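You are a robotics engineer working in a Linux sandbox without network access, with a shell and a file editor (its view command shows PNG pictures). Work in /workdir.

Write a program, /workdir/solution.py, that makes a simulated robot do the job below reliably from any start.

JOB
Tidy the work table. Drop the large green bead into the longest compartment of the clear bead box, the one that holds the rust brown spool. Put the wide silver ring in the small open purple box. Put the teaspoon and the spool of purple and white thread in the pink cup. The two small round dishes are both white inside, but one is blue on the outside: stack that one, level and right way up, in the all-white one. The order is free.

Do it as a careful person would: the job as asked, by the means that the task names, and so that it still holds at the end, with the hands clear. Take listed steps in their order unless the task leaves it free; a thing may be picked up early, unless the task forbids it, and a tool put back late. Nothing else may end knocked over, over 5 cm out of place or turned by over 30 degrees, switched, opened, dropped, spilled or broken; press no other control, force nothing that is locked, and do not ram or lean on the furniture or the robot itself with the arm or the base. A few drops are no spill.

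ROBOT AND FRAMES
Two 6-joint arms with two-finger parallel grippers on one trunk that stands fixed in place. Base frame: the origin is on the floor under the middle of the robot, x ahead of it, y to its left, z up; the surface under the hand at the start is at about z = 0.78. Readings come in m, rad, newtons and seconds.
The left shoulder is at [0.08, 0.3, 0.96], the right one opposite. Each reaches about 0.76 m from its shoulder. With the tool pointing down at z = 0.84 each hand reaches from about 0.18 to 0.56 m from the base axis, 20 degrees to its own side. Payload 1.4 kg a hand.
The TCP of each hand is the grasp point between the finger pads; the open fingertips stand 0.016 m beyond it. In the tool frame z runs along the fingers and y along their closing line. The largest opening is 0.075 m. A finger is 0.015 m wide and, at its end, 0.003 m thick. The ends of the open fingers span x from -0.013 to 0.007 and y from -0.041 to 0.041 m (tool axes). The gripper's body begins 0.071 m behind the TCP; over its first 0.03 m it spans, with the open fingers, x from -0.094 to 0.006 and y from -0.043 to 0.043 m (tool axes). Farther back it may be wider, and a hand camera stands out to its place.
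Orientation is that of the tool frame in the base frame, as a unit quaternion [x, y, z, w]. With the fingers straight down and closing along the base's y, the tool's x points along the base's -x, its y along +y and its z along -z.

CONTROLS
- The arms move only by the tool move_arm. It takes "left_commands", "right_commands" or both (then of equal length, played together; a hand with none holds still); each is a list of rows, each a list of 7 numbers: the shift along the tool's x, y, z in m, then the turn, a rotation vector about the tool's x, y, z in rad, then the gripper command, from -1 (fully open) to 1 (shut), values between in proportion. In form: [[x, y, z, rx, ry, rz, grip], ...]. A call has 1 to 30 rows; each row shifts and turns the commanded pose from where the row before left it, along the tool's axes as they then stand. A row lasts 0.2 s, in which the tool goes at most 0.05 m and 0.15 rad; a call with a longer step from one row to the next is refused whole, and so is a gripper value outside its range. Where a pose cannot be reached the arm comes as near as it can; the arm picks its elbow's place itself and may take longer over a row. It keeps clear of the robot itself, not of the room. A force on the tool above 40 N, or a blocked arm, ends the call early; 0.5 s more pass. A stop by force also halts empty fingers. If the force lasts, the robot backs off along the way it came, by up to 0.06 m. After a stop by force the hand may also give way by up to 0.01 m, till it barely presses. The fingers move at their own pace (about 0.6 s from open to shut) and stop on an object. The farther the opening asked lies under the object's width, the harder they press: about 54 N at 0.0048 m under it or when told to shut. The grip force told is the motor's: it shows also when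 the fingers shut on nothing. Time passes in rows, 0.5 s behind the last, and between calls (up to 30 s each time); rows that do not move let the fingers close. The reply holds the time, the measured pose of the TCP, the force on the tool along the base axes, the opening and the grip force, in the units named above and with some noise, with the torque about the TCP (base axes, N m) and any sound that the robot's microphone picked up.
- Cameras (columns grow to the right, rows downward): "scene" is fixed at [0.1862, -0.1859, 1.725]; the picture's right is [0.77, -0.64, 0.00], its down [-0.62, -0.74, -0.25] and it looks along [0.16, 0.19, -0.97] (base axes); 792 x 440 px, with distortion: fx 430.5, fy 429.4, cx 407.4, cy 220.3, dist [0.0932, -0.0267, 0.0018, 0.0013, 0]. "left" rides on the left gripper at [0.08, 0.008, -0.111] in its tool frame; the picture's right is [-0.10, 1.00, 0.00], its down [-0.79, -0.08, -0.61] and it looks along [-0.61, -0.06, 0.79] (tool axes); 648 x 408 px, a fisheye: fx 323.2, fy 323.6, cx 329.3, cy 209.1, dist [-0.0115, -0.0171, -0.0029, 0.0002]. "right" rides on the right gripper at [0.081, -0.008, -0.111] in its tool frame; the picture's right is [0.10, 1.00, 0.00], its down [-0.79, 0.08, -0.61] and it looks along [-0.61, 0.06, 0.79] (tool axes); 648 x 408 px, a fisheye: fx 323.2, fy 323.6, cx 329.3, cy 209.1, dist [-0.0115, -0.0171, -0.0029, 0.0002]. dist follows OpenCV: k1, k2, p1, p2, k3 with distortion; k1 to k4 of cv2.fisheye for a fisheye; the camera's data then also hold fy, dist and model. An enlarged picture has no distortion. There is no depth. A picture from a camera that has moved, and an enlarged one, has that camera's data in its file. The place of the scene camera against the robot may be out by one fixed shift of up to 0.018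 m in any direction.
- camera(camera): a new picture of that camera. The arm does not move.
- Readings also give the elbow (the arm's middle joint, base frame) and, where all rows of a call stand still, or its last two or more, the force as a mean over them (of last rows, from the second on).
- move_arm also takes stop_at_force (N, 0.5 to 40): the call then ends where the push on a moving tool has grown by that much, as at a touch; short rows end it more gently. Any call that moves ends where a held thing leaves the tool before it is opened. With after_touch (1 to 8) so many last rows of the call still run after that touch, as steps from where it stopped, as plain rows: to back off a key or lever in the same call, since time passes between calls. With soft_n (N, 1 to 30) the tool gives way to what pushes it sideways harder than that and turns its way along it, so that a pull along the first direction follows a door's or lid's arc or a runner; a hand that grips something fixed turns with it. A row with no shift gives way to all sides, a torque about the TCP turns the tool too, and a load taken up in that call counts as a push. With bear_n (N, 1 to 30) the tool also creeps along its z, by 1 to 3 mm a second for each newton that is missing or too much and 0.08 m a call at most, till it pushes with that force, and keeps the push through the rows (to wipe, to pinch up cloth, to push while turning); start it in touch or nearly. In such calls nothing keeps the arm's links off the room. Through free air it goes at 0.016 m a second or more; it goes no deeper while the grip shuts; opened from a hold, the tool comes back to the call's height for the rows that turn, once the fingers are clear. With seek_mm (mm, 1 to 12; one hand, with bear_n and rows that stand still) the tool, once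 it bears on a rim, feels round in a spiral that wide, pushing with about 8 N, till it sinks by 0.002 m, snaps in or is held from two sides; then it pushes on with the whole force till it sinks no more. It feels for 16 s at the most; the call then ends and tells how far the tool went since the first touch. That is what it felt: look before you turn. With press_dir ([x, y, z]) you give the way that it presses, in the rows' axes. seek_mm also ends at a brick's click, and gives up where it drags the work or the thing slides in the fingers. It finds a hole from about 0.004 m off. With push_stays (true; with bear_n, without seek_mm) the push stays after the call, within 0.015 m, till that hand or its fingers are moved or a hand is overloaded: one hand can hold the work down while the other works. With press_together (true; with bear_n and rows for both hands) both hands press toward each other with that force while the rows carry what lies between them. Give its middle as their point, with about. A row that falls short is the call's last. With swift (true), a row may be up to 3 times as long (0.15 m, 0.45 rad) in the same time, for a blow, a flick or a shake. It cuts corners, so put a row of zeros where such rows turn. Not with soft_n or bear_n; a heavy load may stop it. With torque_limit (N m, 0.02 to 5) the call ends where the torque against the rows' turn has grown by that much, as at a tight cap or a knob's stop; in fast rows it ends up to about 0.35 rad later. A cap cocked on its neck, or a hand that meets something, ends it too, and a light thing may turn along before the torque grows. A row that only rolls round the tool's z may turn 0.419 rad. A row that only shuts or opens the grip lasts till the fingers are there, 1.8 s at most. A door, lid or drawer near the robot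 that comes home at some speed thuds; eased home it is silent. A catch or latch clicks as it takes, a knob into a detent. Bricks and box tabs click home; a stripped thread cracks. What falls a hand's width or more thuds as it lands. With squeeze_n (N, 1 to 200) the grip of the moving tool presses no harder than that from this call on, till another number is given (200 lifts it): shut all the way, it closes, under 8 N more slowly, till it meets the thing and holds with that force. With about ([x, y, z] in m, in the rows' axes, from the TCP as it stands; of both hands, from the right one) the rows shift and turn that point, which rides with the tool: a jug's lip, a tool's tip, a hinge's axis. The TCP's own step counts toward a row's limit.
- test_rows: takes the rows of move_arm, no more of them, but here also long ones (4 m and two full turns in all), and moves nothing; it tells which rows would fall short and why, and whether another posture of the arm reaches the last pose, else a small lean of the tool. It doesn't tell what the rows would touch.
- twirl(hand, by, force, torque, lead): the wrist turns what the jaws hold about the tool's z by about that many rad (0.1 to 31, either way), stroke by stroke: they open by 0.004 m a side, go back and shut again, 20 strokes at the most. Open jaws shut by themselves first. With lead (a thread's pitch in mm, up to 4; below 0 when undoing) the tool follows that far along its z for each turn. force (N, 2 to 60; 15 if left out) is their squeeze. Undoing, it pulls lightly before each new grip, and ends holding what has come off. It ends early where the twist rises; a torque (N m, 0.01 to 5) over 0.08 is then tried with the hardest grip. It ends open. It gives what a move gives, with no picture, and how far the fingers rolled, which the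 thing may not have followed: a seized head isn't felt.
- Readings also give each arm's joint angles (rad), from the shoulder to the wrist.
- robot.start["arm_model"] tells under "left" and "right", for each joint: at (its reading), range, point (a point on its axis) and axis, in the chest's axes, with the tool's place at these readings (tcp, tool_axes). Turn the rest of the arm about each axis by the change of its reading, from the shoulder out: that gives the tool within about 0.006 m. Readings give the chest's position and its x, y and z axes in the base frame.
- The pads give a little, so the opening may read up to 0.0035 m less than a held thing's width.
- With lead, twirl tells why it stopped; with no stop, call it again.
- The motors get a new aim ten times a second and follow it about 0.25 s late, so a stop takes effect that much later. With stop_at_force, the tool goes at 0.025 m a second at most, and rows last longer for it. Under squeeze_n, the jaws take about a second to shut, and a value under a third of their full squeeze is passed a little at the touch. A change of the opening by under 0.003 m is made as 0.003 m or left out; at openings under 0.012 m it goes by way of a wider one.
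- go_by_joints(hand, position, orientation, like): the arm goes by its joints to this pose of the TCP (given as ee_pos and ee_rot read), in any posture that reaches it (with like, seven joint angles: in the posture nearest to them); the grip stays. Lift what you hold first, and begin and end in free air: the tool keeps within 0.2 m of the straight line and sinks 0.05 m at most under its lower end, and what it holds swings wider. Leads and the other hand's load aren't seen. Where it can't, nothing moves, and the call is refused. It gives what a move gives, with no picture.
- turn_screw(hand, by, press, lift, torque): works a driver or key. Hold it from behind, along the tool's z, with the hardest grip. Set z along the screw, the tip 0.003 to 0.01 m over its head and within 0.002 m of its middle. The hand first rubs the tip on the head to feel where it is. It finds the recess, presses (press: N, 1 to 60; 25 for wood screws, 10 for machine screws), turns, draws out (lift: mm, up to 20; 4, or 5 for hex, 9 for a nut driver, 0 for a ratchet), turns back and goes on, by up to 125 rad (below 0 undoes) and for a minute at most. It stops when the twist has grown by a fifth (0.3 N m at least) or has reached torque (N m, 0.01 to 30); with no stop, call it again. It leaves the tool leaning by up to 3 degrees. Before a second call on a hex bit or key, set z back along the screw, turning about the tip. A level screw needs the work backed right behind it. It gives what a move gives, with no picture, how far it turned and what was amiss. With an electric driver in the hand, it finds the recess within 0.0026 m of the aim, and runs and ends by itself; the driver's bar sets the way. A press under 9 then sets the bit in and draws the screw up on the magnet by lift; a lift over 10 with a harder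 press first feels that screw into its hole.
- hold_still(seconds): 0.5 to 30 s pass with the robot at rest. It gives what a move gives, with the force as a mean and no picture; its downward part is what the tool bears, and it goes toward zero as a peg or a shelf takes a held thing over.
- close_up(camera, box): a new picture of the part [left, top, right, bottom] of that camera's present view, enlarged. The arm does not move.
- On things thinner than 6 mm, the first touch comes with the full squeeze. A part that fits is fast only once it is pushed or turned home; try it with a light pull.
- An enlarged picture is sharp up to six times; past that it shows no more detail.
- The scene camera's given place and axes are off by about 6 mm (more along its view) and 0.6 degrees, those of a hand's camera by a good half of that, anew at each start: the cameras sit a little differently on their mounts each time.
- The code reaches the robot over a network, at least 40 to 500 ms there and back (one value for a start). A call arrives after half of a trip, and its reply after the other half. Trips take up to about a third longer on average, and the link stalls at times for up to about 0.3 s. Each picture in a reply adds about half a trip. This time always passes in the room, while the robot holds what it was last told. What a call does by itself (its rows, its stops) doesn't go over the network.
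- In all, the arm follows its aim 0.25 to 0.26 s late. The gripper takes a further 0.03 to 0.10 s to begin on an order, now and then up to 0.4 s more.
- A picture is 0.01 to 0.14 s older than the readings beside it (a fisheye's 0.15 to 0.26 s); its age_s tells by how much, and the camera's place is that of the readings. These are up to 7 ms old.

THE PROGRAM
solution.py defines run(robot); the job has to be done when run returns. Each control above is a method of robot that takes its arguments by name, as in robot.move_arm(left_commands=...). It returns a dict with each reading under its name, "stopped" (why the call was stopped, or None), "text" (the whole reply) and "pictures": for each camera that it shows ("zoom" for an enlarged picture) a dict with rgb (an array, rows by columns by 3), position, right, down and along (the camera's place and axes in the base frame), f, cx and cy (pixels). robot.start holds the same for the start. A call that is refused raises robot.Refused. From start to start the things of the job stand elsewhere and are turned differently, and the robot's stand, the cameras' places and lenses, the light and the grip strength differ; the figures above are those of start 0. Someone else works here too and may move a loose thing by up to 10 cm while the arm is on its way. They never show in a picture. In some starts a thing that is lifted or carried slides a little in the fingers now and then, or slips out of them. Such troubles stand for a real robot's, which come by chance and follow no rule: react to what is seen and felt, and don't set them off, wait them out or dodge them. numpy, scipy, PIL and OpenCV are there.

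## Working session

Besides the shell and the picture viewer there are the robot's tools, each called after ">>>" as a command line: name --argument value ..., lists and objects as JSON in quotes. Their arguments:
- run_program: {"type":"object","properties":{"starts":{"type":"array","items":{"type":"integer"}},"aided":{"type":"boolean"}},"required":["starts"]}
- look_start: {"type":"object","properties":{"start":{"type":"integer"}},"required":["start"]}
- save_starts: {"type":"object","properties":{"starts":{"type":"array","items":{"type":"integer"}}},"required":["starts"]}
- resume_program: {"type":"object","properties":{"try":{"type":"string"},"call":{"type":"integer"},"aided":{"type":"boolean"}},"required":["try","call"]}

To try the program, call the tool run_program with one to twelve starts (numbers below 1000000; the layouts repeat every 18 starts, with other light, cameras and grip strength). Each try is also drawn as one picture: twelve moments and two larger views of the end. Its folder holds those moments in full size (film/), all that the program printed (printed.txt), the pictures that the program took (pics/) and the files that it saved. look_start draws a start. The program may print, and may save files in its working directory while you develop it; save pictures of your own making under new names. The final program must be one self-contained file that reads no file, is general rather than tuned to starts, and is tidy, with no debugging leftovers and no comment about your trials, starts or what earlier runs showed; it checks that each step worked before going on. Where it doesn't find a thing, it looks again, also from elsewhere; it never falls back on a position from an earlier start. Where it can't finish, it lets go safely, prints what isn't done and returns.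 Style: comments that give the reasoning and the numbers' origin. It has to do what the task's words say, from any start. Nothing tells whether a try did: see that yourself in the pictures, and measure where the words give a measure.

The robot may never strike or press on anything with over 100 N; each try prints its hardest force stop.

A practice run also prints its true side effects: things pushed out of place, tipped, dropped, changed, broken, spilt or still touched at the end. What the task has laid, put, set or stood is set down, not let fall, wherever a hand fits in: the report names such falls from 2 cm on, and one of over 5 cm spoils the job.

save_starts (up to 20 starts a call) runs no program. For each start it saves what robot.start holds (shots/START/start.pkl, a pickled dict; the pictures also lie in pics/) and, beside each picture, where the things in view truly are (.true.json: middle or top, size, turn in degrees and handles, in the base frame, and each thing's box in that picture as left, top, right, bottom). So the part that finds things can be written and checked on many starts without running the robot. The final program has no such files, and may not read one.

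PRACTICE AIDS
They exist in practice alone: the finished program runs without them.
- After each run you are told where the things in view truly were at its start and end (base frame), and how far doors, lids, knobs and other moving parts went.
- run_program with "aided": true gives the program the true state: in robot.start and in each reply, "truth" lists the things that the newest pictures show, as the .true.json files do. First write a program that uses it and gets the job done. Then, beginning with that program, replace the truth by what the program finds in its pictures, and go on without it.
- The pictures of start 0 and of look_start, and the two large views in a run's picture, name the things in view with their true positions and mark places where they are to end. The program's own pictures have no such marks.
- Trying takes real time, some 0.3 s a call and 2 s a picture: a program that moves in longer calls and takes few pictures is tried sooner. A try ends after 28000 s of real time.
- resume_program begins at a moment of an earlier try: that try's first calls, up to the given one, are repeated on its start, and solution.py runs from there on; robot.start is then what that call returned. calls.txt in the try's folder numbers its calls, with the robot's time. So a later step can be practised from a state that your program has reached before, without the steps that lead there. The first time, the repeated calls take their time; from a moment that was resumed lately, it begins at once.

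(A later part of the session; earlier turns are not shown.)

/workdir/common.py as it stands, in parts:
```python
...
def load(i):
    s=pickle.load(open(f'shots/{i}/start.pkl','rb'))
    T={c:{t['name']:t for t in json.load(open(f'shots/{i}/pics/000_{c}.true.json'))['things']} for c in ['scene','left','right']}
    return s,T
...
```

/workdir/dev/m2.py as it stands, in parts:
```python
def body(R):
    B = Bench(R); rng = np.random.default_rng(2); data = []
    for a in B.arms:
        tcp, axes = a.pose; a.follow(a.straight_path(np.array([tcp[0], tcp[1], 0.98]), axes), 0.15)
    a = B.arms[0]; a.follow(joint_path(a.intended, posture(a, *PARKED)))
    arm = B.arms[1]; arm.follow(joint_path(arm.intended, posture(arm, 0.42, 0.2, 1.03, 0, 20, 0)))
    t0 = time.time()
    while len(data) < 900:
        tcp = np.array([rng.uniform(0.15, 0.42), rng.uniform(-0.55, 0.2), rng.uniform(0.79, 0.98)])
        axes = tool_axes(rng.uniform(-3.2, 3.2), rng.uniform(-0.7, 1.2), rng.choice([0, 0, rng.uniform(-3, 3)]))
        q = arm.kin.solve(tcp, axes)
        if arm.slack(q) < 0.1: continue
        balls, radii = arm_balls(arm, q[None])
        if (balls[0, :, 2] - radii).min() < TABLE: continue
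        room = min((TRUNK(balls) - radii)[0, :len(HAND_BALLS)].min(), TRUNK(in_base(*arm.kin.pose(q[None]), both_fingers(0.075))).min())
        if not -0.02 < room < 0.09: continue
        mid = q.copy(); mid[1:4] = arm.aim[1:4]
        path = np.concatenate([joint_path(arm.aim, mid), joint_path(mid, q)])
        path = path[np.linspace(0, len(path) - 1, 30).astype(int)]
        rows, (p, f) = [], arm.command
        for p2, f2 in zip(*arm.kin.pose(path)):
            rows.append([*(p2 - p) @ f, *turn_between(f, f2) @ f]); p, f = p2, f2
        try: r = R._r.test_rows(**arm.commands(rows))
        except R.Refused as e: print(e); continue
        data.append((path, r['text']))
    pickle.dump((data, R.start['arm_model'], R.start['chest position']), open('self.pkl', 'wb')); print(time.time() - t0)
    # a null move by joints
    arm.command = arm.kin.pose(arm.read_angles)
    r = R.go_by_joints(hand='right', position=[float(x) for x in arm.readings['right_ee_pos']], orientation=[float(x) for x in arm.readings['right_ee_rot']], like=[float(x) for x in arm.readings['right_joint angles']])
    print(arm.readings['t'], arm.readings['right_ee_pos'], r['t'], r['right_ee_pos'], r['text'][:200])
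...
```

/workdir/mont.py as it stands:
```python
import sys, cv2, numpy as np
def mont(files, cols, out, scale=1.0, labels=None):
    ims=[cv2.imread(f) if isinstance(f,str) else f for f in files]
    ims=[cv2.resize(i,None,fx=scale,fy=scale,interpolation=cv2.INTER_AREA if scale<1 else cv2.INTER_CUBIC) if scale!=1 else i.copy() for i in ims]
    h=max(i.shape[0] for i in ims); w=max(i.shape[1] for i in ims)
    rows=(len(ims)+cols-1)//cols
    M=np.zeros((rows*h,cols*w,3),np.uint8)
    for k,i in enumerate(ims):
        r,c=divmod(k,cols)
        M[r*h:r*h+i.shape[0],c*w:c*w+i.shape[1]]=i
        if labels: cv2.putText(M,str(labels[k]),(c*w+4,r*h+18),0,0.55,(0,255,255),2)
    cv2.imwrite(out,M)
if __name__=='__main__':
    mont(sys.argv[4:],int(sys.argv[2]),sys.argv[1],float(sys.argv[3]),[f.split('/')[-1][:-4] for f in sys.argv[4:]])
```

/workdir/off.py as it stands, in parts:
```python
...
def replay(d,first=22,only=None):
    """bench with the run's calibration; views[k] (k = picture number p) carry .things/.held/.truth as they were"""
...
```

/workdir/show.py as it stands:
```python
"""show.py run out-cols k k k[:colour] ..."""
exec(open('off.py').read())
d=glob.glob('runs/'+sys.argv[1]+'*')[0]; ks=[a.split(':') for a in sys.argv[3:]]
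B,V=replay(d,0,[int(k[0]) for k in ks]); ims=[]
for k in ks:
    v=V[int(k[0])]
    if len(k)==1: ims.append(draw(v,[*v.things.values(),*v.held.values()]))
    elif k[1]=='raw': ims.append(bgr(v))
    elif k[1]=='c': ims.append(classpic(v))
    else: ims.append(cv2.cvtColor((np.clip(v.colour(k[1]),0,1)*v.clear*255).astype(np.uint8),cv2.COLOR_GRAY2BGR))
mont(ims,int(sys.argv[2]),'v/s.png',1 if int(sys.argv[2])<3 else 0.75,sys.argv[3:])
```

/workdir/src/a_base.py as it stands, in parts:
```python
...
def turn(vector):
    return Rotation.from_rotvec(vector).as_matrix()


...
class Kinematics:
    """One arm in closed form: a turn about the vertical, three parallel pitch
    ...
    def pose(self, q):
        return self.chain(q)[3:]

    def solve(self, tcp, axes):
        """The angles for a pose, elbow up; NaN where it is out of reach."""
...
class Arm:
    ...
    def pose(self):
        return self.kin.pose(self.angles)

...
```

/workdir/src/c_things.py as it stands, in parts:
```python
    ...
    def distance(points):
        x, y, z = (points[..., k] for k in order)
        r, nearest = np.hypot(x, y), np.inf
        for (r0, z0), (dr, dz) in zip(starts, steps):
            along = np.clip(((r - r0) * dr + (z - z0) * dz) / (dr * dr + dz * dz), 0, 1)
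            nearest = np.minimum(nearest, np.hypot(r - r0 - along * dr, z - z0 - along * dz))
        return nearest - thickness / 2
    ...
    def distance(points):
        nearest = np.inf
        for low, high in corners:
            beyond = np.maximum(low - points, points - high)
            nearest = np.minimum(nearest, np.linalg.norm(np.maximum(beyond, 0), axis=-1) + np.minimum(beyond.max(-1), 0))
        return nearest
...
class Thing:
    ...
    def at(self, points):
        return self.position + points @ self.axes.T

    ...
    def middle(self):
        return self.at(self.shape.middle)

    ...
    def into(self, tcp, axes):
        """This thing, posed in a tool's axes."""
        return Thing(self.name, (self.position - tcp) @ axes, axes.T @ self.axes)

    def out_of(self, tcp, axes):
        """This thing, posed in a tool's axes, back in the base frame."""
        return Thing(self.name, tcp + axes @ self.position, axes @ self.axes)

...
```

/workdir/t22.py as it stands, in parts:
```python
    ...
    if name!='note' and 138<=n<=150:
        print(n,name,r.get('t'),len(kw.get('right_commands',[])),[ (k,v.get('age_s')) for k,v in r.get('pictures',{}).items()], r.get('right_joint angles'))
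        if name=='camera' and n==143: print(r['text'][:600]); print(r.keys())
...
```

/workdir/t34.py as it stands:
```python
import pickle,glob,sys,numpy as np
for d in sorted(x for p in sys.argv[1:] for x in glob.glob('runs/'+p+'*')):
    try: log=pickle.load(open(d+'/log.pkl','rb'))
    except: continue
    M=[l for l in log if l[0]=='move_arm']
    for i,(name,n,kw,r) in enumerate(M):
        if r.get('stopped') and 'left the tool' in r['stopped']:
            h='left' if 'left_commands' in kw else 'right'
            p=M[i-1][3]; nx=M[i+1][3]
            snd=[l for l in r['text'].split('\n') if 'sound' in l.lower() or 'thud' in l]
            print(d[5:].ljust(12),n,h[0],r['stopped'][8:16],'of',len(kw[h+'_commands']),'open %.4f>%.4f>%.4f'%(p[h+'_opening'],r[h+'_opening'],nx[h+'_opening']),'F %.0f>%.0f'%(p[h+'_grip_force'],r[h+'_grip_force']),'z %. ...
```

View /workdir/v/s.png

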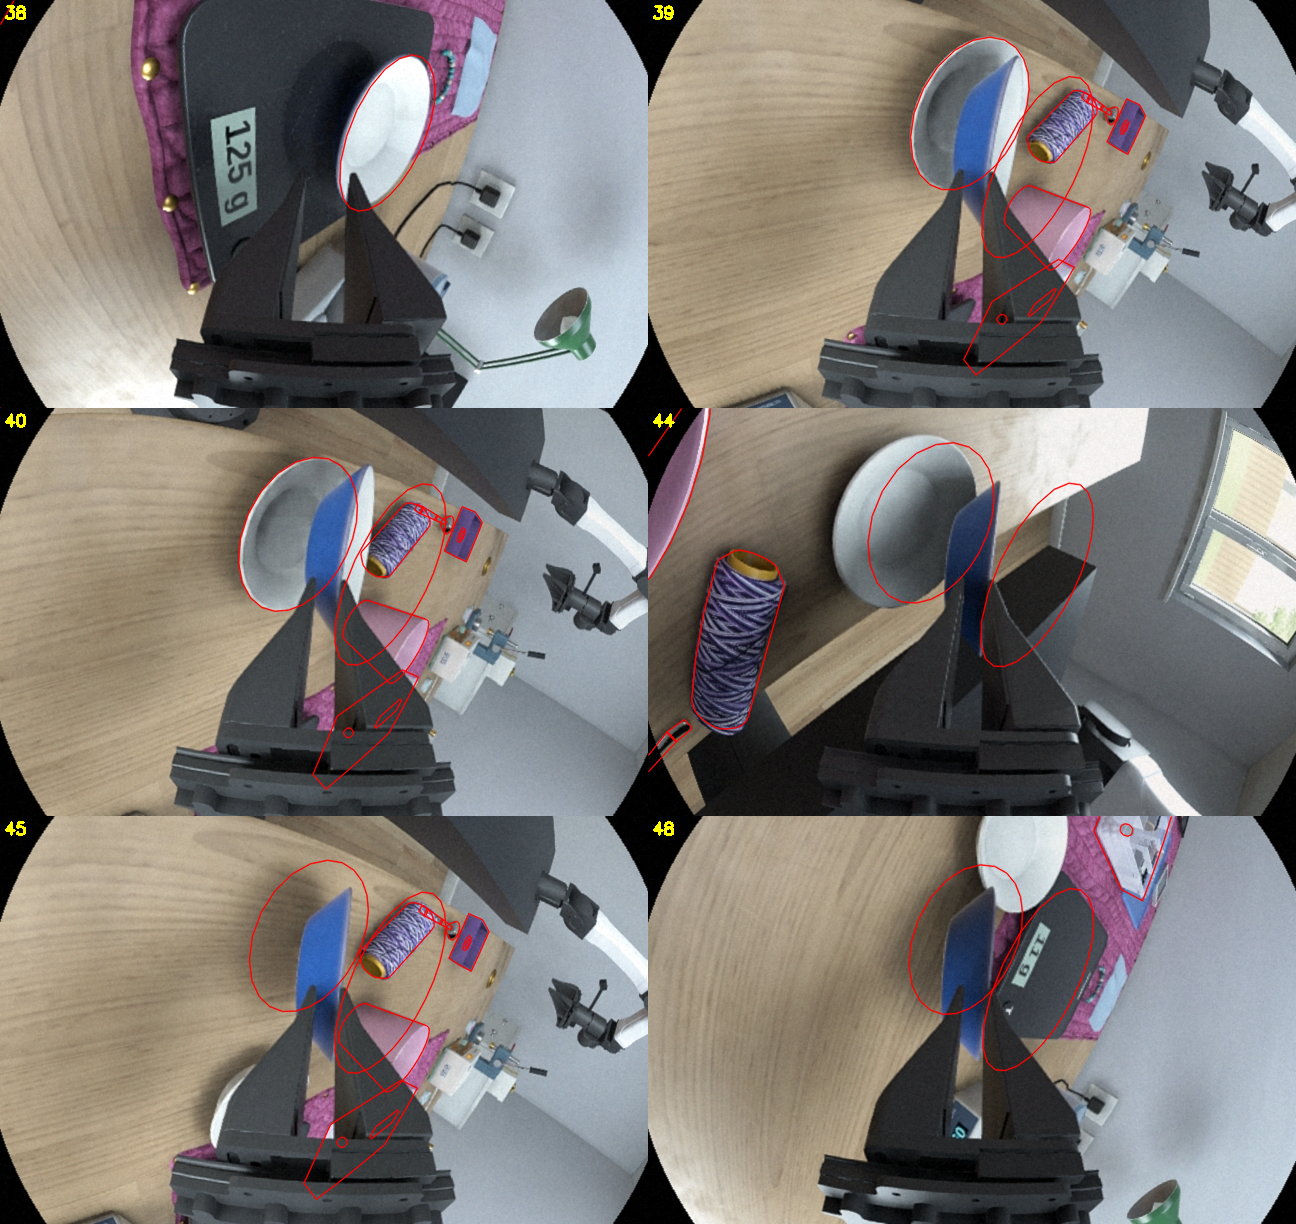

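```bash
cd /workdir && sed -n '/^351 p74/,$p' runs/028_start70/trace.txt | grep -E "GRASP|SETBACK|RELEASE|DONE|found|NOTICED|BLOCKED|unseen|follow_up False" | cut -c1-135 | awk '{k=$4 $5 $6; if (k!=p) print; p=k}' | head -120
```

```text
351 p74 611.0 GRASP spool -1 right [ 0.277 -0.138  0.806] h108 t22 camz+130 cpu3
364 p76 635.6 SETBACK in travel the right arm was stopped: stopped in row 8 (right hand): the held thing left the tool; the commanded p
374 p78 649.0 found True spool [ 0.463 -0.038  0.799] c0.68 s1.00 err(8.4 -4.5 -4.0) 1
376 p78 654.8 GRASP spool 7 right [ 0.44  -0.019  0.806] h-39 t34 camz+137 cpu4
380 p79 666.1 NOTICED cup [0.411 0.013 0.818] c0.80 s0.83 err(4.2 0.2 2.5)
382 p79 673.3 GRASP spool -4 right [ 0.474 -0.054  0.805] h95 t27 camz+124 cpu2
421 p87 737.2 RELEASE spool [0.416 0.04  0.832] c0.00 s0.00 err(1.1 0.1 -7.8) 51 low0.786 tilt 91
429 p89 753.7 follow_up False cup [0.412 0.042 0.818] c0.68 s0.85 err(165.0 79.7 1.5)
432 p90 759.0 DONE spool False spool [0.417 0.041 0.836] c0.00 s0.00 err(3.1 -2.3 10.9) 35
442 p92 776.2 found True spool [0.413 0.043 0.826] c0.75 s1.00 err(-0.5 -0.1 0.5) 80
448 p94 782.8 follow_up False cup [0.412 0.042 0.818] c0.68 s0.85 err(165.0 79.7 1.5)
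451 p95 788.8 DONE spool False spool [0.413 0.043 0.826] c0.75 s1.00 err(-0.5 -0.1 0.5) 80
453 p95 795.5 GRASP spool 7 right [0.409 0.038 0.866] h45 t34 camz+47 cpu2
467 p97 822.9 SETBACK in take the right arm was stopped: stopped in row 6 (right hand): the held thing left the tool; the commanded pos
478 p99 840.1 found True spool [0.413 0.045 0.826] c0.70 s1.00 err(-0.3 0.6 0.5) -15
484 p101 848.8 follow_up False cup [0.412 0.042 0.818] c0.00 s0.54 err(165.0 79.7 1.5)
487 p102 854.7 DONE spool False spool [0.413 0.045 0.826] c0.70 s1.00 err(-0.3 0.6 0.5) -15
489 p102 860.1 GRASP spool 8 right [0.411 0.038 0.865] h75 t42 camz+29 cpu2
508 p106 893.1 follow_up False cup [0.412 0.042 0.818] c-0.02 s1.00 err(165.0 79.7 1.5)
536 p114 938.0 found True cup [ 0.244 -0.034  0.818] c0.71 s1.00 err(-2.7 4.0 1.5)
551 p118 965.4 BLOCKED r (-5.1 -6.9 -9.1) lead (0.7 0.1 -3.0) z0.9338 F [0. 1. 6.]
564 p120 983.4 follow_up False cup [ 0.255 -0.047  0.818] c0.17 s0.98 err(21.3 17.7 2.5)
574 p122 1003.3 found True cup [ 0.23  -0.061  0.818] c0.64 s1.00 err(-3.9 4.1 2.5)
583 p124 1019.3 NOTICED blue dish [ 0.429 -0.149  0.811] c0.74 s1.00 err(74.5 157.5 19.2)
583 p124 1019.3 follow_up False cup [ 0.23  -0.061  0.818] c0.39 s0.98 err(-3.9 4.1 2.5)
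593 p126 1038.1 found True cup [ 0.234 -0.067  0.818] c0.57 s1.00 err(-0.4 -1.9 2.5)
602 p128 1054.4 follow_up False cup [ 0.234 -0.067  0.818] c0.51 s0.99 err(-0.4 -1.9 2.5)
608 p130 1064.0 BLOCKED r (-7.3 -10.5 -11.8) lead (0.8 1.0 -3.3) z0.9425 F [-1. -0.  6.]
621 p132 1081.3 follow_up False cup [ 0.234 -0.067  0.818] c0.40 s0.97 err(5.6 15.1 1.5)
631 p134 1100.1 found True cup [ 0.226 -0.077  0.818] c0.65 s1.00 err(-2.2 4.6 1.5)
648 p138 1128.7 BLOCKED r (-8.6 -10.6 -11.6) lead (-0.1 0.2 -2.7) z0.9467 F [1. 0. 6.]
668 p142 1159.3 BLOCKED r (-5.8 -10.5 -11.4) lead (2.4 1.5 -0.4) z0.9481 F [0. 0. 5.]
668 p142 1159.3 SETBACK in put the spool cannot be put down as it is held
683 p144 1183.7 RELEASE spool [0.411 0.023 0.83 ] c0.00 s0.00 err(-0.1 4.3 -3.4) -2 low0.783 tilt 90
693 p146 1199.8 found True spool [0.414 0.03  0.826] c0.75 s1.00 err(-0.1 0.1 0.5) 7
695 p146 1204.5 GRASP spool 9 left [0.414 0.03  0.867] h29 t23 camz+134 cpu2
714 p150 1241.4 follow_up False cup [ 0.209 -0.104  0.818] c0.39 s1.00 err(-7.5 2.0 2.5)
724 p152 1261.9 found True cup [ 0.212 -0.109  0.818] c0.53 s1.00 err(-3.9 -2.5 2.5)
740 p156 1290.1 BLOCKED l (4.6 5.3 -17.2) lead (-5.5 0.2 -5.5) z0.9463 F [ 4. -4.  8.]
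753 p158 1308.3 follow_up False cup [ 0.212 -0.112  0.818] c0.41 s0.96 err(-9.3 -0.0 2.5)
763 p160 1327.8 found True cup [ 0.217 -0.119  0.818] c0.53 s1.00 err(-4.3 -7.0 2.5)
779 p164 1355.9 BLOCKED l (5.4 7.2 -15.2) lead (-3.5 -0.4 -5.5) z0.9489 F [ 0. -2.  7.]
798 p168 1384.4 BLOCKED l (4.2 8.9 -15.2) lead (-3.8 -0.4 -3.3) z0.9491 F [ 3. -4.  7.]
817 p172 1411.0 BLOCKED l (8.1 5.6 -14.3) lead (-5.9 -1.2 -3.9) z0.9492 F [ 1. -3.  6.]
841 p177 1445.1 BLOCKED l (3.1 2.6 -8.0) lead (0.2 3.2 -13.7) z0.9432 F [ 1. -1.  6.]
841 p177 1445.1 SETBACK in put the spool cannot be put down as it is held
850 p178 1463.0 BLOCKED l (7.2 7.9 -19.9) lead (-4.3 -1.8 -6.9) z0.9419 F [ 3. -2. 10.]
851 p179 1463.0 RELEASE spool [ 0.199 -0.126  0.893] c0.00 s0.00 err(-2.5 0.0 -6.3) -3 low0.846 tilt 94
861 p181 1480.6 found True blue dish [ 0.428 -0.155  0.805] c0.91 s1.00 err(74.5 152.4 13.5)
867 p183 1489.4 follow_up False white dish [ 0.429 -0.162  0.792] c0.37 s0.21 err(-1.1 -9.5 0.0)
870 p184 1494.1 DONE blue dish False blue dish [ 0.428 -0.155  0.805] c0.91 s1.00 err(74.5 152.4 13.5)
872 p184 1499.9 GRASP blue dish 9 right [ 0.39  -0.198  0.801] h53 t49 camz+73 cpu0
876 p185 1505.2 NOTICED white dish [ 0.353 -0.309  0.792] c0.88 s0.86 err(-76.8 -155.7 0.0)
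878 p185 1511.1 GRASP blue dish 10 left [ 0.415 -0.099  0.804] h-81 t46 camz+74 cpu0
913 p191 1563.9 BLOCKED l (-1.5 3.9 -7.8) lead (-6.0 4.2 -12.7) z0.8257 F [-2.  3.  4.]
914 p192 1563.9 RELEASE blue dish [ 0.358 -0.33   0.827] c0.00 s0.00 err(1.4 -17.9 33.3) low0.802 tilt 3
925 p195 1581.5 DONE blue dish False blue dish [ 0.358 -0.33   0.827] c0.00 s0.00 err(7.3 -32.9 35.3)
935 p197 1600.8 found True blue dish [ 0.355 -0.305  0.818] c0.68 s1.00 err(3.7 -8.4 25.8)
944 p200 1614.1 DONE blue dish False blue dish [ 0.355 -0.305  0.818] c0.68 s1.00 err(3.7 -8.4 25.8)
946 p200 1618.6 GRASP blue dish 4 right [ 0.329 -0.254  0.812] h-66 t51 camz+68 cpu0
950 p201 1623.3 NOTICED spool [ 0.278 -0.064  0.799] c0.84 s0.77 err(-1.5 0.5 0.0) 0
952 p201 1628.1 GRASP blue dish 6 right [ 0.335 -0.358  0.819] h71 t44 camz+74 cpu0
980 p207 1664.2 RELEASE blue dish [ 0.349 -0.296  0.82 ] c0.00 s0.00 err(-2.0 0.6 27.1) low0.796 tilt 2
988 p209 1674.3 DONE blue dish True blue dish [ 0.35  -0.293  0.816] c0.75 s0.00 err(-1.1 3.1 23.9)
996 p211 1687.7 found True spool [ 0.278 -0.064  0.799] c0.87 s1.00 err(-1.4 1.3 0.0) -1
998 p211 1693.5 GRASP spool 0 right [ 0.275 -0.035  0.806] h-62 t22 camz+130 cpu2
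1022 p217 1733.7 NOTICED cup [ 0.255 -0.187  0.818] c0.75 s1.00 err(1.8 2.6 1.5)
1041 p223 1763.3 BLOCKED r (-5.0 -4.4 -12.4) lead (2.1 2.4 -0.6) z0.9276 F [-1. -1.  5.]
1062 p228 1796.3 BLOCKED r (5.7 -7.2 -12.9) lead (-0.7 -0.5 -3.8) z0.9292 F [-2.  1.  5.]
1079 p231 1827.9 NOTICED cup [ 0.251 -0.208  0.818] c0.78 s1.00 err(-6.3 -4.6 2.5)
1109 p239 1866.7 BLOCKED r (-6.6 -5.0 -13.4) lead (1.7 1.2 -2.8) z0.9292 F [0. 0. 6.]
1130 p244 1900.0 BLOCKED r (-4.6 -5.3 -12.5) lead (1.8 1.4 -3.7) z0.9290 F [-0. -0.  7.]
1169 p253 1954.8 RELEASE spool [ 0.237 -0.214  0.834] c0.00 s0.00 err(-0.5 -0.5 -0.9) 44 low0.788 tilt 91
1180 p256 1971.9 DONE spool False spool [ 0.238 -0.213  0.835] c0.00 s0.00 err(-1.9 -1.3 9.6) -62
1190 p258 1989.3 found True spool [ 0.238 -0.212  0.826] c0.71 s1.00 err(-1.8 0.2 0.5) 88
1192 p258 1993.3 GRASP spool 9 right [ 0.237 -0.217  0.867] h75 t23 camz+69 cpu1
1226 p267 2049.1 RELEASE spool [ 0.22  -0.281  0.832] c0.00 s0.00 err(-1.9 1.9 -0.3) -81 low0.786 tilt 91
1234 p269 2061.4 DONE spool True spool [ 0.22  -0.284  0.827] c0.00 s0.00 err(-1.7 0.3 -2.1) 85
1244 p271 2081.8 found True spoon [0.228 0.014 0.787] c0.57 s1.00 err(-1.4 1.4 0.2) -1
1246 p271 2087.9 GRASP spoon -7 left [ 0.226 -0.018  0.797] h173 t9 camz+109 cpu1
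1300 p286 2166.2 RELEASE spoon [ 0.224 -0.266  0.865] c0.00 s0.00 err(-3.2 1.2 -2.2) 4 low0.797 tilt 80
1304 p287 2173.2 DONE spoon True spoon [ 0.232 -0.276  0.855] c0.00 s0.00 err(2.6 -12.9 2.3) -73
```

```bash
cd /workdir && sed -n '/GRASP bead/,/find_again bead/p' runs/028_start67/trace.txt | cut -c1-200; echo; sed -n '/GRASP spoon/,/find_again spoon/p' runs/028_start64/trace.txt | cut -c1-200
```

```text
 48 p22  76.9 GRASP bead -29 left [0.59  0.039 0.798] h-14 t34 camz+47 cpu0
 49 p22  77.8   opening l (0.036,) 0.0359 0.0 [0.2488 0.5347 0.9838]
 52 p23  82.3   look l (-1.9 0.9 -0.6)
 52 p23  82.3 follow_up True bead [0.597 0.037 0.787] c0.97 s1.00 err(4.8 -0.8 0.0)
 54 p23  88.0   adv l (-1.2 1.0 -1.2) lead (2.8 -0.2 -2.8) z0.8347 F [-4.  2.  0.]
 55 p24  88.0   look l (-2.0 0.7 -0.9)
 55 p24  88.0 follow_up True bead [0.597 0.037 0.787] c0.94 s1.00 err(4.6 -1.0 0.0)
 57 p24  92.0   adv l (0.0 0.6 0.0) lead (1.5 0.9 -3.3) z0.8335 F [-6.  3. -0.]
 59 p24  95.8   adv l (-0.5 1.2 -0.9) lead (3.7 -1.0 11.3) z0.8084 F [ 5. -3. -0.]
 60 p24  97.8   adv l (0.3 0.3 -1.0) lead (-1.6 2.3 -8.6) z0.7986 F [-5.  2.  1.]
 61 p24  99.7   opening l (0.0, 25) 0.0172 21.2 [0.59   0.0387 0.7971]
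 62 p24 103.0 PLACE bead -28 [0.752 0.06  0.843] h0 t69 camz+27 low0.830 held (-0.0 -0.0 12.1) [-0.8   0.26  0.54] [-0.56  0.   -0.83] c0.00 open 0.0172 (6.4 0.3 2.3)
 65 p25 108.0   look l (-3.7 -1.7 -3.2)
 65 p25 108.0 follow_up True bead box [0.764 0.1   0.784] c0.67 s1.00 err(3.5 -0.2 -2.0) 0
 65 p25 108.0 PLACE bead -30 [0.752 0.06  0.843] h0 t69 camz+27 low0.830 held (-0.0 -0.0 12.1) [-0.8   0.26  0.54] [-0.56  0.   -0.83] c0.00 open 0.0172 (4.6 0.7 -1.5)
 67 p25 112.9   adv l (0.6 -0.2 0.9) lead (1.1 1.5 -7.8) z0.8946 F [-11.   3.   3.]
 69 p25 116.8   adv l (1.2 0.6 0.8) lead (4.7 1.1 21.5) z0.8608 F [ 7. -3. -2.]
 70 p26 116.8   look l (-2.6 0.8 -5.9)
 70 p26 116.8 PLACE bead -29 [0.752 0.06  0.843] h0 t69 camz+27 low0.830 held (-0.0 -0.0 12.1) [-0.8   0.26  0.54] [-0.56  0.   -0.83] c0.00 open 0.0172 (4.7 2.8 -3.2)
 73 p26 121.8   adv l (-1.0 -2.4 -1.6) lead (1.3 2.0 -5.5) z0.8632 F [-5.  2.  1.]
 74 p26 124.5   adv l (0.0 0.1 -0.8) lead (0.9 0.9 -5.7) z0.8442 F [-8.  2.  2.]
 75 p27 124.5 RELEASE bead [0.764 0.06  0.84 ] c0.00 s0.00 err(5.6 2.7 -5.3) low0.831 tilt 68
 76 p27 126.0   opening l (0.0262,) 0.0261 0.1 [0.7528 0.0595 0.846 ]
 80 p28 132.4   look l (-2.8 -1.3 -1.1)
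 83 p29 139.2   look r (-1.7 -1.0 -2.0)
 83 p29 139.2 follow_up True bead box [0.764 0.1   0.784] c0.67 s1.00 err(3.5 -0.2 -2.0) 0
 87 p30 149.7   look l (-2.1 2.2 -1.3)
 87 p30 149.7 follow_up True bead box [0.764 0.1   0.784] c0.67 s1.00 err(3.5 -0.2 -2.0) 0
 87 p30 149.7 DONE bead False bead [0.764 0.06  0.842] c0.00 s0.00 err(49.1 6.5 37.7)
 91 p30 162.9 find_again bead

230 p59 540.4 GRASP spoon 1 right [ 0.327 -0.091  0.795] h59 t39 camz+34 cpu3
231 p59 545.0   opening r (0.028,) 0.0278 0.1 [ 0.2485 -0.5278  0.9819]
234 p60 550.1   look r (-0.9 -3.6 -1.4)
234 p60 550.1 follow_up True spoon [ 0.344 -0.062  0.787] c0.79 s1.00 err(2.3 0.9 0.2) 1
236 p60 556.0   adv r (0.0 -1.5 -0.9) lead (3.2 4.5 0.2) z0.8319 F [-2. -3.  2.]
237 p61 556.0   look r (-0.1 -4.3 -1.1)
237 p61 556.0 follow_up True spoon [ 0.345 -0.061  0.787] c0.79 s0.98 err(3.2 2.5 0.2) 0
238 p61 559.1   adv r (-0.4 -0.0 0.3) lead (1.2 1.1 -2.5) z0.8307 F [ 1. -1.  2.]
239 p61 562.1   adv r (0.2 -0.4 -0.3) lead (-0.5 -0.2 -3.9) z0.8053 F [ 2. -0.  2.]
242 p61 567.1   adv r (1.4 1.1 -1.5) lead (4.4 2.1 -5.9) z0.7965 F [-6. -5. 14.]
243 p61 569.1 SETBACK in set_opening the right arm was stopped: stopped in row 1 (right hand): the force on the tool passed its limit at 40 N (the readings are from after the stop); the commanded pose
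244 p61 570.7   opening r (0.0238,) 0.0241 0.0 [ 0.3302 -0.0898  0.7966]
250 p61 584.6 find_again spoon
258 p63 602.1 GRASP spoon 0 right [ 0.324 -0.097  0.796] h60 t27 camz+63 cpu3
259 p63 606.3   opening r (0.028,) 0.0281 0.0 [ 0.2471 -0.5259  0.9797]
262 p64 611.9   look r (-0.6 -3.3 -1.3)
262 p64 611.9 follow_up True spoon [ 0.344 -0.063  0.787] c0.82 s1.00 err(2.2 0.2 0.2) 1
263 p64 616.5   adv r (0.0 0.2 0.8) lead (0.1 -1.5 -4.1) z0.8311 F [ 0. -1.  2.]
264 p65 616.5   look r (0.1 -4.6 -0.6)
264 p65 616.5 follow_up True spoon [ 0.345 -0.061  0.787] c0.82 s1.00 err(2.8 1.6 0.2) 1
265 p65 620.0   adv r (0.2 0.2 -0.2) lead (2.2 2.3 0.7) z0.8321 F [-2. -1. -0.]
266 p65 622.6   adv r (-1.1 -0.1 -0.1) lead (-0.5 -1.3 -3.6) z0.8060 F [-0. -1.  2.]
269 p65 628.1   adv r (0.6 0.7 -1.7) lead (-1.2 -1.1 -7.2) z0.7976 F [-0. -3. 12.]
270 p65 630.6   opening r (0.0, 25) 0.0067 50.9 [ 0.3253 -0.0944  0.7982]
271 p65 633.4 PLACE spoon -0 [ 0.51  -0.132  0.904] h89 t58 camz+127 low0.796 held (-29.1 -0.0 27.1) [-0.89 -0.    0.45] [-0.45  0.   -0.89] c0.00 open 0.0067 (2.0 0.8 1.2) 1
274 p66 640.3   look r (0.4 -0.0 -0.6)
277 p67 648.0   look l (-1.3 0.2 -2.0)
278 p67 648.0 follow_up True cup [ 0.508 -0.152  0.818] c0.78 s0.77 err(0.8 0.4 -0.5)
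278 p67 648.0 PLACE spoon -11 [ 0.508 -0.132  0.904] h89 t58 camz+127 low0.796 held (-29.1 -0.0 27.1) [-0.89 -0.    0.45] [-0.45  0.   -0.89] c0.00 open 0.0067 (1.2 -0.6 -4.2) 4
280 p67 653.6   adv r (-0.3 -0.4 -0.7) lead (0.8 -1.9 8.1) z1.0040 F [ 0.  0. -3.]
281 p67 655.8   adv r (-0.3 0.0 0.2) lead (-0.7 0.7 8.4) z1.0032 F [ 6. -1. -0.]
282 p68 655.8   look r (1.0 -2.6 -1.2)
283 p69 655.8   look l (-1.2 0.1 -2.3)
283 p69 655.8 PLACE spoon -11 [ 0.508 -0.132  0.904] h89 t58 camz+127 low0.796 held (-29.1 -0.0 27.1) [-0.89 -0.    0.45] [-0.45  0.   -0.89] c0.00 open 0.0067 (2.2 -1.5 -4.5) 4
286 p69 664.3   adv r (0.3 0.3 0.9) lead (-2.4 -0.5 -1.0) z1.0025 F [ 3. -1.  1.]
287 p69 666.6   adv r (-0.1 0.6 0.6) lead (-1.6 0.4 5.0) z1.0028 F [ 6. -1. -0.]
288 p70 666.6   look r (0.9 -2.4 -1.1)
289 p71 666.6   look l (-1.2 -0.0 -2.2)
289 p71 666.6 HOLD moved 3.0 turn 0.5 spoon [ 0.508 -0.106  0.965] c0.77 s1.00 err(1.7 1.0 -0.8) 5 tilt 86 86
289 p71 666.6 PLACE spoon -10 [ 0.508 -0.134  0.903] h89 t57 camz+127 low0.796 held (-26.9 -0.0 28.3) [-0.89  0.    0.46] [-0.46  0.   -0.89] c0.00 open 0.0067 (1.7 1.0 -0.8) 5
290 p71 671.6   adv r (0.4 0.5 1.8) lead (0.3 -1.3 -3.7) z1.0004 F [-7.  2.  0.]
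291 p71 674.0   adv r (0.2 -0.8 -0.2) lead (-0.2 0.1 -4.5) z0.9703 F [-3.  0.  1.]
292 p72 674.0   look r (0.7 -1.8 -0.8)
293 p73 674.0   look l (-1.3 -0.1 -2.3)
293 p73 674.0 HOLD moved 1.6 turn 0.2 spoon [ 0.508 -0.106  0.934] c0.74 s0.97 err(1.6 1.7 -0.6) 5 tilt 85 85
293 p73 674.0 PLACE spoon -12 [ 0.508 -0.134  0.902] h89 t57 camz+127 low0.796 held (-25.5 -0.0 27.4) [-0.89 -0.    0.47] [-0.47  0.   -0.89] c0.00 open 0.0067 (1.6 1.7 -0.6) 5
294 p73 678.7   adv r (0.3 -0.5 1.8) lead (0.5 -1.5 -2.4) z0.9668 F [ 3. -1.  0.]
297 p73 683.5   adv r (0.4 -0.7 -0.2) lead (0.5 -0.8 8.1) z0.9589 F [-3.  1. -2.]
298 p73 686.3   adv r (-1.0 -1.4 -0.0) lead (-0.2 -1.7 -3.9) z0.9312 F [ 1. -0.  2.]
299 p73 689.0   adv r (0.4 0.4 -0.7) lead (-1.1 -2.6 -4.0) z0.9023 F [ 0. -0.  1.]
300 p74 689.0 RELEASE spoon [ 0.507 -0.125  0.866] c0.00 s0.00 err(2.1 -0.1 -1.0) 2 low0.797 tilt 85
301 p74 691.4   opening r (0.0157,) 0.0155 0.0 [ 0.5075 -0.1343  0.8997]
304 p75 697.3   look l (-1.3 0.1 -2.1)
304 p75 697.3 follow_up True cup [ 0.508 -0.151  0.818] c0.79 s0.75 err(0.8 0.7 -0.5)
304 p75 697.3 DONE spoon True spoon [ 0.492 -0.12   0.859] c0.00 s0.00 err(-14.2 1.9 5.9) 26
```

```bash
cd /workdir && python3 - <<'EOF'
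import pickle,numpy as np
log=pickle.load(open('runs/028_start70/log.pkl','rb'))
k=0; last={}
for name,n,kw,r in log[1:]:
    if name=='camera':
        k+=1
        t=r.get('truth') or []
        t=t.get('things',t) if isinstance(t,dict) else t
        for x in t:
            if x['name'] in('weighing cup','bead scale','trinket dish'):
                s=(np.round(x['centre'],2).tolist(),x.get('tilt',0)//10)
                if last.get(x['name'])!=s and k<95: print(k,n,x['name'],x['centre'],x.get('tilt'),x['yaw']); 
                last[x['name']]=s
EOF
python3 show.py 028_start70 3 46:raw 47:raw 49:raw 75:raw 77:raw 79:raw;  python3 - <<'EOF'
import cv2,glob
from mont import mont
fs=sorted(glob.glob('/workdir/runs/028_start67/pics/*.png')); print(len(fs))
EOF
cp v/s.png v/s1.png; python3 show.py 028_start67 3 26:raw 27:raw 28:raw; python3 -c "
import cv2,numpy as np
a=cv2.imread('/workdir/v/s1.png');b=cv2.imread('/workdir/v/s.png');cv2.imwrite('/workdir/v/s.png',np.vstack([a,b]))"
```

```text
1 4 weighing cup [0.371, -0.103, 0.818] 0 13.0
1 4 trinket dish [0.26, -0.262, 0.792] 0 37.0
1 4 bead scale [0.59, -0.235, 0.793] 0 -90.0
44 171 trinket dish [0.267, -0.241, 0.792] 0 52.0
45 174 trinket dish [0.418, -0.247, 0.792] 0 -21.0
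48 187 trinket dish [0.428, -0.162, 0.792] 0 -36.0
49 197 trinket dish [0.431, -0.154, 0.792] 0 -27.0
51 206 bead scale [0.659, -0.23, 0.793] 0 -85.0
77 371 weighing cup [0.407, 0.013, 0.815] 82 -125.0
82 400 weighing cup [0.398, 0.02, 0.815] 81 -122.0
87 421 weighing cup [0.247, -0.038, 0.816] 81 158.0
104
```

View /workdir/v/s.png

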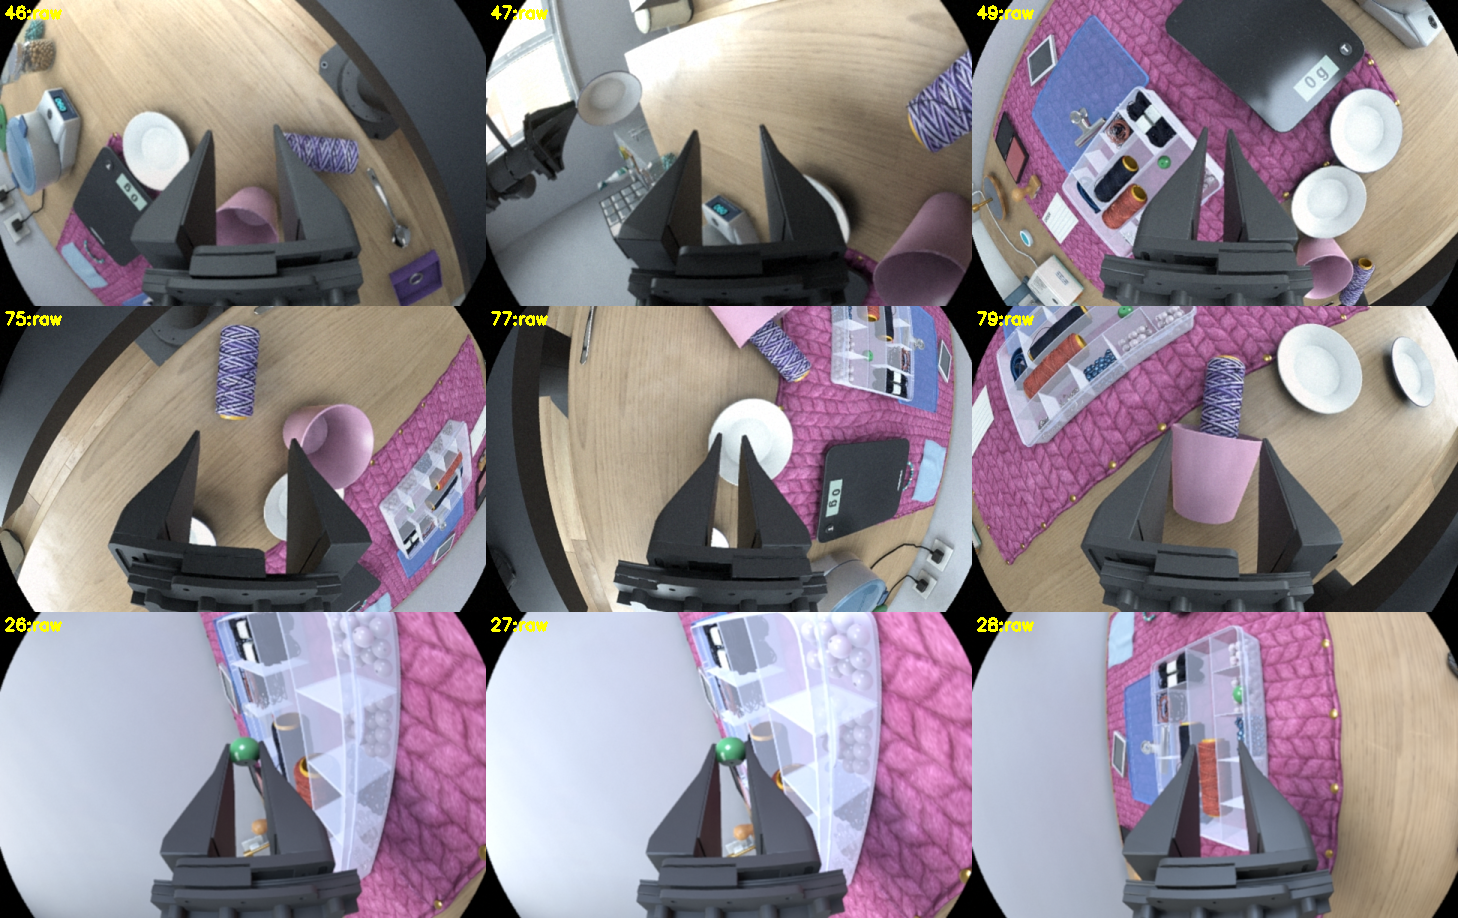

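```bash
cd /workdir && sed -n '/^351 p74/,/^374 p78/p' runs/028_start70/trace.txt | cut -c1-210 | grep -v "  look"; cat > t36.py <<'EOF'
exec(open('off.py').read())
d='runs/028_start70'; log=pickle.load(open(d+'/log.pkl','rb'))
B,V=replay(d,0,[76]); v=V[76]; arm=B.arms[1]
M={n:(kw,r) for name,n,kw,r in log[1:] if name=='move_arm'}
for n in (361,362,364):
    if n in M: kw,r=M[n]; print(n,len(kw['right_commands']),r['t'],r['right_ee_pos'],r['right_opening'],r['right_grip_force'],r['right_ft_force'],r['stopped'],[l for l in r['text'].split('\n') if 'sound' in l or 'thud' in l])
n0=max(n for n in M if n<364); kw,r=M[364]; p=M[n0][1]
q=np.array(p['right_joint angles'])[Kinematics.JOINTS]; tcp,ax=arm.kin.pose(q); cup=v.things['cup']
t0,a0=arm.kin.pose(np.array(M[n0-1][1]['right_joint angles'])[Kinematics.JOINTS]+arm.offsets)
held=v.things['spool'].into(t0,a0)
for i,row in enumerate(kw['right_commands']):
    tcp=tcp+ax@row[:3]; ax=ax@turn(row[3:6]); T,A=arm.kin.pose(arm.kin.solve(tcp,ax)+arm.offsets); s=held.out_of(T,A)
    print(i+1,T.round(3),s.middle.round(3),'low %.3f'%s.at(s.shape.points)[:,2].min(),'to cup %.3f'%cup.distance(s.at(s.shape.points)).min())
EOF
python3 t36.py; python3 t34.py 018 019 02 | awk '{print}' | cut -c1-130
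```

```text
351 p74 611.0 GRASP spool -1 right [ 0.277 -0.138  0.806] h108 t22 camz+130 cpu3
352 p74 615.2   opening r (0.056,) 0.0564 0.1 [ 0.2512 -0.5071  0.9827]
355 p75 619.2 follow_up True spool [ 0.258 -0.117  0.799] c0.85 s1.00 err(-1.2 0.0 0.0) -0
356 p75 622.9   adv r (-0.3 -0.4 -0.3) lead (-2.8 0.9 -0.1) z0.8421 F [-0.  0.  1.]
357 p76 622.9 follow_up True spool [ 0.258 -0.117  0.799] c0.80 s1.00 err(-1.1 0.3 0.0) -0
358 p76 625.1   adv r (0.9 0.4 1.2) lead (-0.1 -0.1 1.8) z0.8407 F [-3.  1. -0.]
359 p76 627.0   adv r (-1.3 -0.6 -0.9) lead (-0.9 -1.2 -0.5) z0.8168 F [-1.  0.  2.]
360 p76 628.4   adv r (-0.4 0.6 0.0) lead (-2.0 -1.5 -0.6) z0.8058 F [1. 1. 1.]
361 p76 630.2   opening r (0.0, 25) 0.0376 23.0 [ 0.2779 -0.1388  0.8058]
362 p76 632.6 PLACE spool 0 [ 0.371 -0.104  0.864] h-29 t64 camz-23 low0.787 held (25.6 0.0 16.7) [ 0.94 -0.    0.34] [ 0.34  0.17 -0.93] c0.00 open 0.0376 (-2.5 1.1 0.9) 1
364 p76 635.6 SETBACK in travel the right arm was stopped: stopped in row 8 (right hand): the held thing left the tool; the commanded pose is now the measured one
366 p76 638.1   opening r (0.012,) 0.012 0.0 [ 0.4163 -0.1026  0.9937]
368 p76 642.1 find_again spool
361 1 630.2 [0.278, -0.1353, 0.8041] 0.0376 23.0 [-0.7, 0.1, 2.9] None []
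362 8 632.6 [0.2771, -0.1357, 0.8637] 0.0376 23.6 [-1.8, -1.2, -2.5] None []
364 24 635.6 [0.418, -0.0955, 0.9955] 0.0184 0.1 [5.8, 0.1, 1.8] stopped in row 8 (right hand): the held thing left the tool; the commanded pose is now the measured one []
1 [ 0.289 -0.134  0.869] [ 0.267 -0.114  0.863] low 0.844 to cup 0.027
2 [ 0.313 -0.127  0.885] [ 0.291 -0.108  0.878] low 0.858 to cup 0.013
3 [ 0.336 -0.121  0.901] [ 0.314 -0.101  0.894] low 0.873 to cup 0.022
4 [ 0.357 -0.115  0.92 ] [ 0.337 -0.095  0.911] low 0.890 to cup 0.037
5 [ 0.378 -0.109  0.939] [ 0.358 -0.089  0.93 ] low 0.908 to cup 0.055
6 [ 0.397 -0.103  0.96 ] [ 0.378 -0.083  0.951] low 0.927 to cup 0.072
7 [ 0.415 -0.098  0.983] [ 0.396 -0.078  0.972] low 0.947 to cup 0.093
8 [ 0.432 -0.094  1.006] [ 0.413 -0.073  0.995] low 0.969 to cup 0.116
9 [ 0.446 -0.089  1.031] [ 0.428 -0.069  1.019] low 0.993 to cup 0.140
10 [ 0.459 -0.086  1.057] [ 0.442 -0.065  1.044] low 1.017 to cup 0.166
11 [ 0.469 -0.082  1.08 ] [ 0.452 -0.062  1.066] low 1.038 to cup 0.189
12 [ 0.463 -0.074  1.057] [ 0.447 -0.055  1.04 ] low 1.009 to cup 0.161
13 [ 0.456 -0.069  1.038] [ 0.441 -0.051  1.018] low 0.983 to cup 0.136
14 [ 0.448 -0.065  1.022] [ 0.435 -0.05   1.   ] low 0.962 to cup 0.115
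15 [ 0.441 -0.064  1.011] [ 0.43  -0.051  0.987] low 0.946 to cup 0.099
16 [ 0.433 -0.063  1.005] [ 0.424 -0.053  0.978] low 0.935 to cup 0.087
17 [ 0.426 -0.062  1.003] [ 0.419 -0.055  0.975] low 0.929 to cup 0.079
18 [ 0.418 -0.061  1.005] [ 0.414 -0.057  0.976] low 0.929 to cup 0.077
19 [ 0.409 -0.06   1.01 ] [ 0.409 -0.058  0.981] low 0.934 to cup 0.080
20 [ 0.399 -0.061  1.011] [ 0.402 -0.062  0.982] low 0.935 to cup 0.080
21 [ 0.388 -0.076  0.989] [ 0.39  -0.078  0.959] low 0.912 to cup 0.058
22 [ 0.376 -0.093  0.967] [ 0.377 -0.096  0.938] low 0.891 to cup 0.041
23 [ 0.37  -0.101  0.957] [ 0.37  -0.105  0.927] low 0.881 to cup 0.037
24 [ 0.37  -0.101  0.957] [ 0.37  -0.105  0.927] low 0.881 to cup 0.037
018_start13  137 r in row 6 of 13 open 0.0108>0.0000>0.0000 F 41>35 z 0.843>0.893 []
018_start2   215 r in row 6 of 9 open 0.0378>0.0000>0.0000 F 23>31 z 0.803>0.845 []
018_start7   208 l in row 4 of 18 open 0.0063>0.0000>0.0000 F 43>39 z 0.843>0.903 []
019_start1   187 l in row 7 of 9 open 0.0377>0.0100>0.0000 F 22>0 z 0.806>0.859 []
019_start1   212 r in row 8 of 8 open 0.0380>0.0180>0.0000 F 22>0 z 0.802>0.863 []
019_start3   248 l in row 9 of 9 open 0.0062>0.0000>0.0000 F 41>0 z 0.799>0.841 []
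021_start15  108 l in row 6 of 7 open 0.0269>0.0000>0.0000 F 26>0 z 0.878>0.837 []
021_start15  239 l in row 5 of 30 open 0.0069>0.0000>0.0000 F 43>40 z 0.851>0.894 []
022_start10  142 r in row 7 of 7 open 0.0018>0.0000>0.0000 F 60>46 z 0.827>0.863 []
022_start10  194 r in row 1 of 12 open 0.0018>0.0000>0.0000 F 60>47 z 0.851>0.883 []
022_start10  246 l in row 8 of 9 open 0.0380>0.0142>0.0000 F 21>0 z 0.804>0.861 []
022_start16  142 r in row 4 of 25 open 0.0109>0.0000>0.0000 F 45>40 z 0.871>0.955 []
022_start16  170 r in row 7 of 24 open 0.0105>0.0000>0.0000 F 38>38 z 0.869>0.963 []
023_start10  122 r in row 7 of 7 open 0.0014>0.0000>0.0000 F 59>46 z 0.830>0.848 []
023_start3   62 r in row 7 of 7 open 0.0019>0.0000>0.0000 F 59>46 z 0.832>0.867 []
023_start3   115 r in row 8 of 14 open 0.0018>0.0000>0.0000 F 59>45 z 0.851>0.916 []
024_start16  62 r in row 5 of 26 open 0.0115>0.0000>0.0000 F 43>7 z 0.869>0.958 []
026_start58  162 l in row 7 of 9 open 0.0378>0.0084>0.0000 F 22>0 z 0.809>0.860 []
026_start59  129 r in row 5 of 21 open 0.0099>0.0000>0.0000 F 44>32 z 0.850>0.963 []
026_start59  234 r in row 8 of 9 open 0.0063>0.0000>0.0000 F 24>43 z 0.803>0.857 []
026_start59  259 l in row 7 of 8 open 0.0065>0.0004>0.0004 F 34>0 z 0.799>0.854 []
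026_start61  238 r in row 7 of 9 open 0.0379>0.0103>0.0000 F 25>0 z 0.812>0.866 []
026_start61  314 l in row 8 of 8 open 0.0065>0.0000>0.0000 F 24>40 z 0.795>0.845 []
026_start61  342 l in row 7 of 8 open 0.0069>0.0000>0.0000 F 28>39 z 0.797>0.845 []
026_start61  388 l in row 8 of 8 open 0.0061>0.0000>0.0000 F 45>39 z 0.798>0.852 []
026_start62  252 l in row 7 of 9 open 0.0070>0.0000>0.0000 F 48>34 z 0.801>0.852 []
028_start67  203 r in row 4 of 15 open 0.0109>0.0000>0.0000 F 39>27 z 0.839>0.904 []
028_start70  190 r in row 8 of 8 open 0.0106>0.0000>0.0000 F 43>40 z 0.877>0.930 []
028_start70  364 r in row 8 of 24 open 0.0376>0.0184>0.0000 F 24>0 z 0.864>0.996 []
028_start70  467 r in row 6 of 8 open 0.0378>0.0087>0.0000 F 22>0 z 0.875>0.926 []
```

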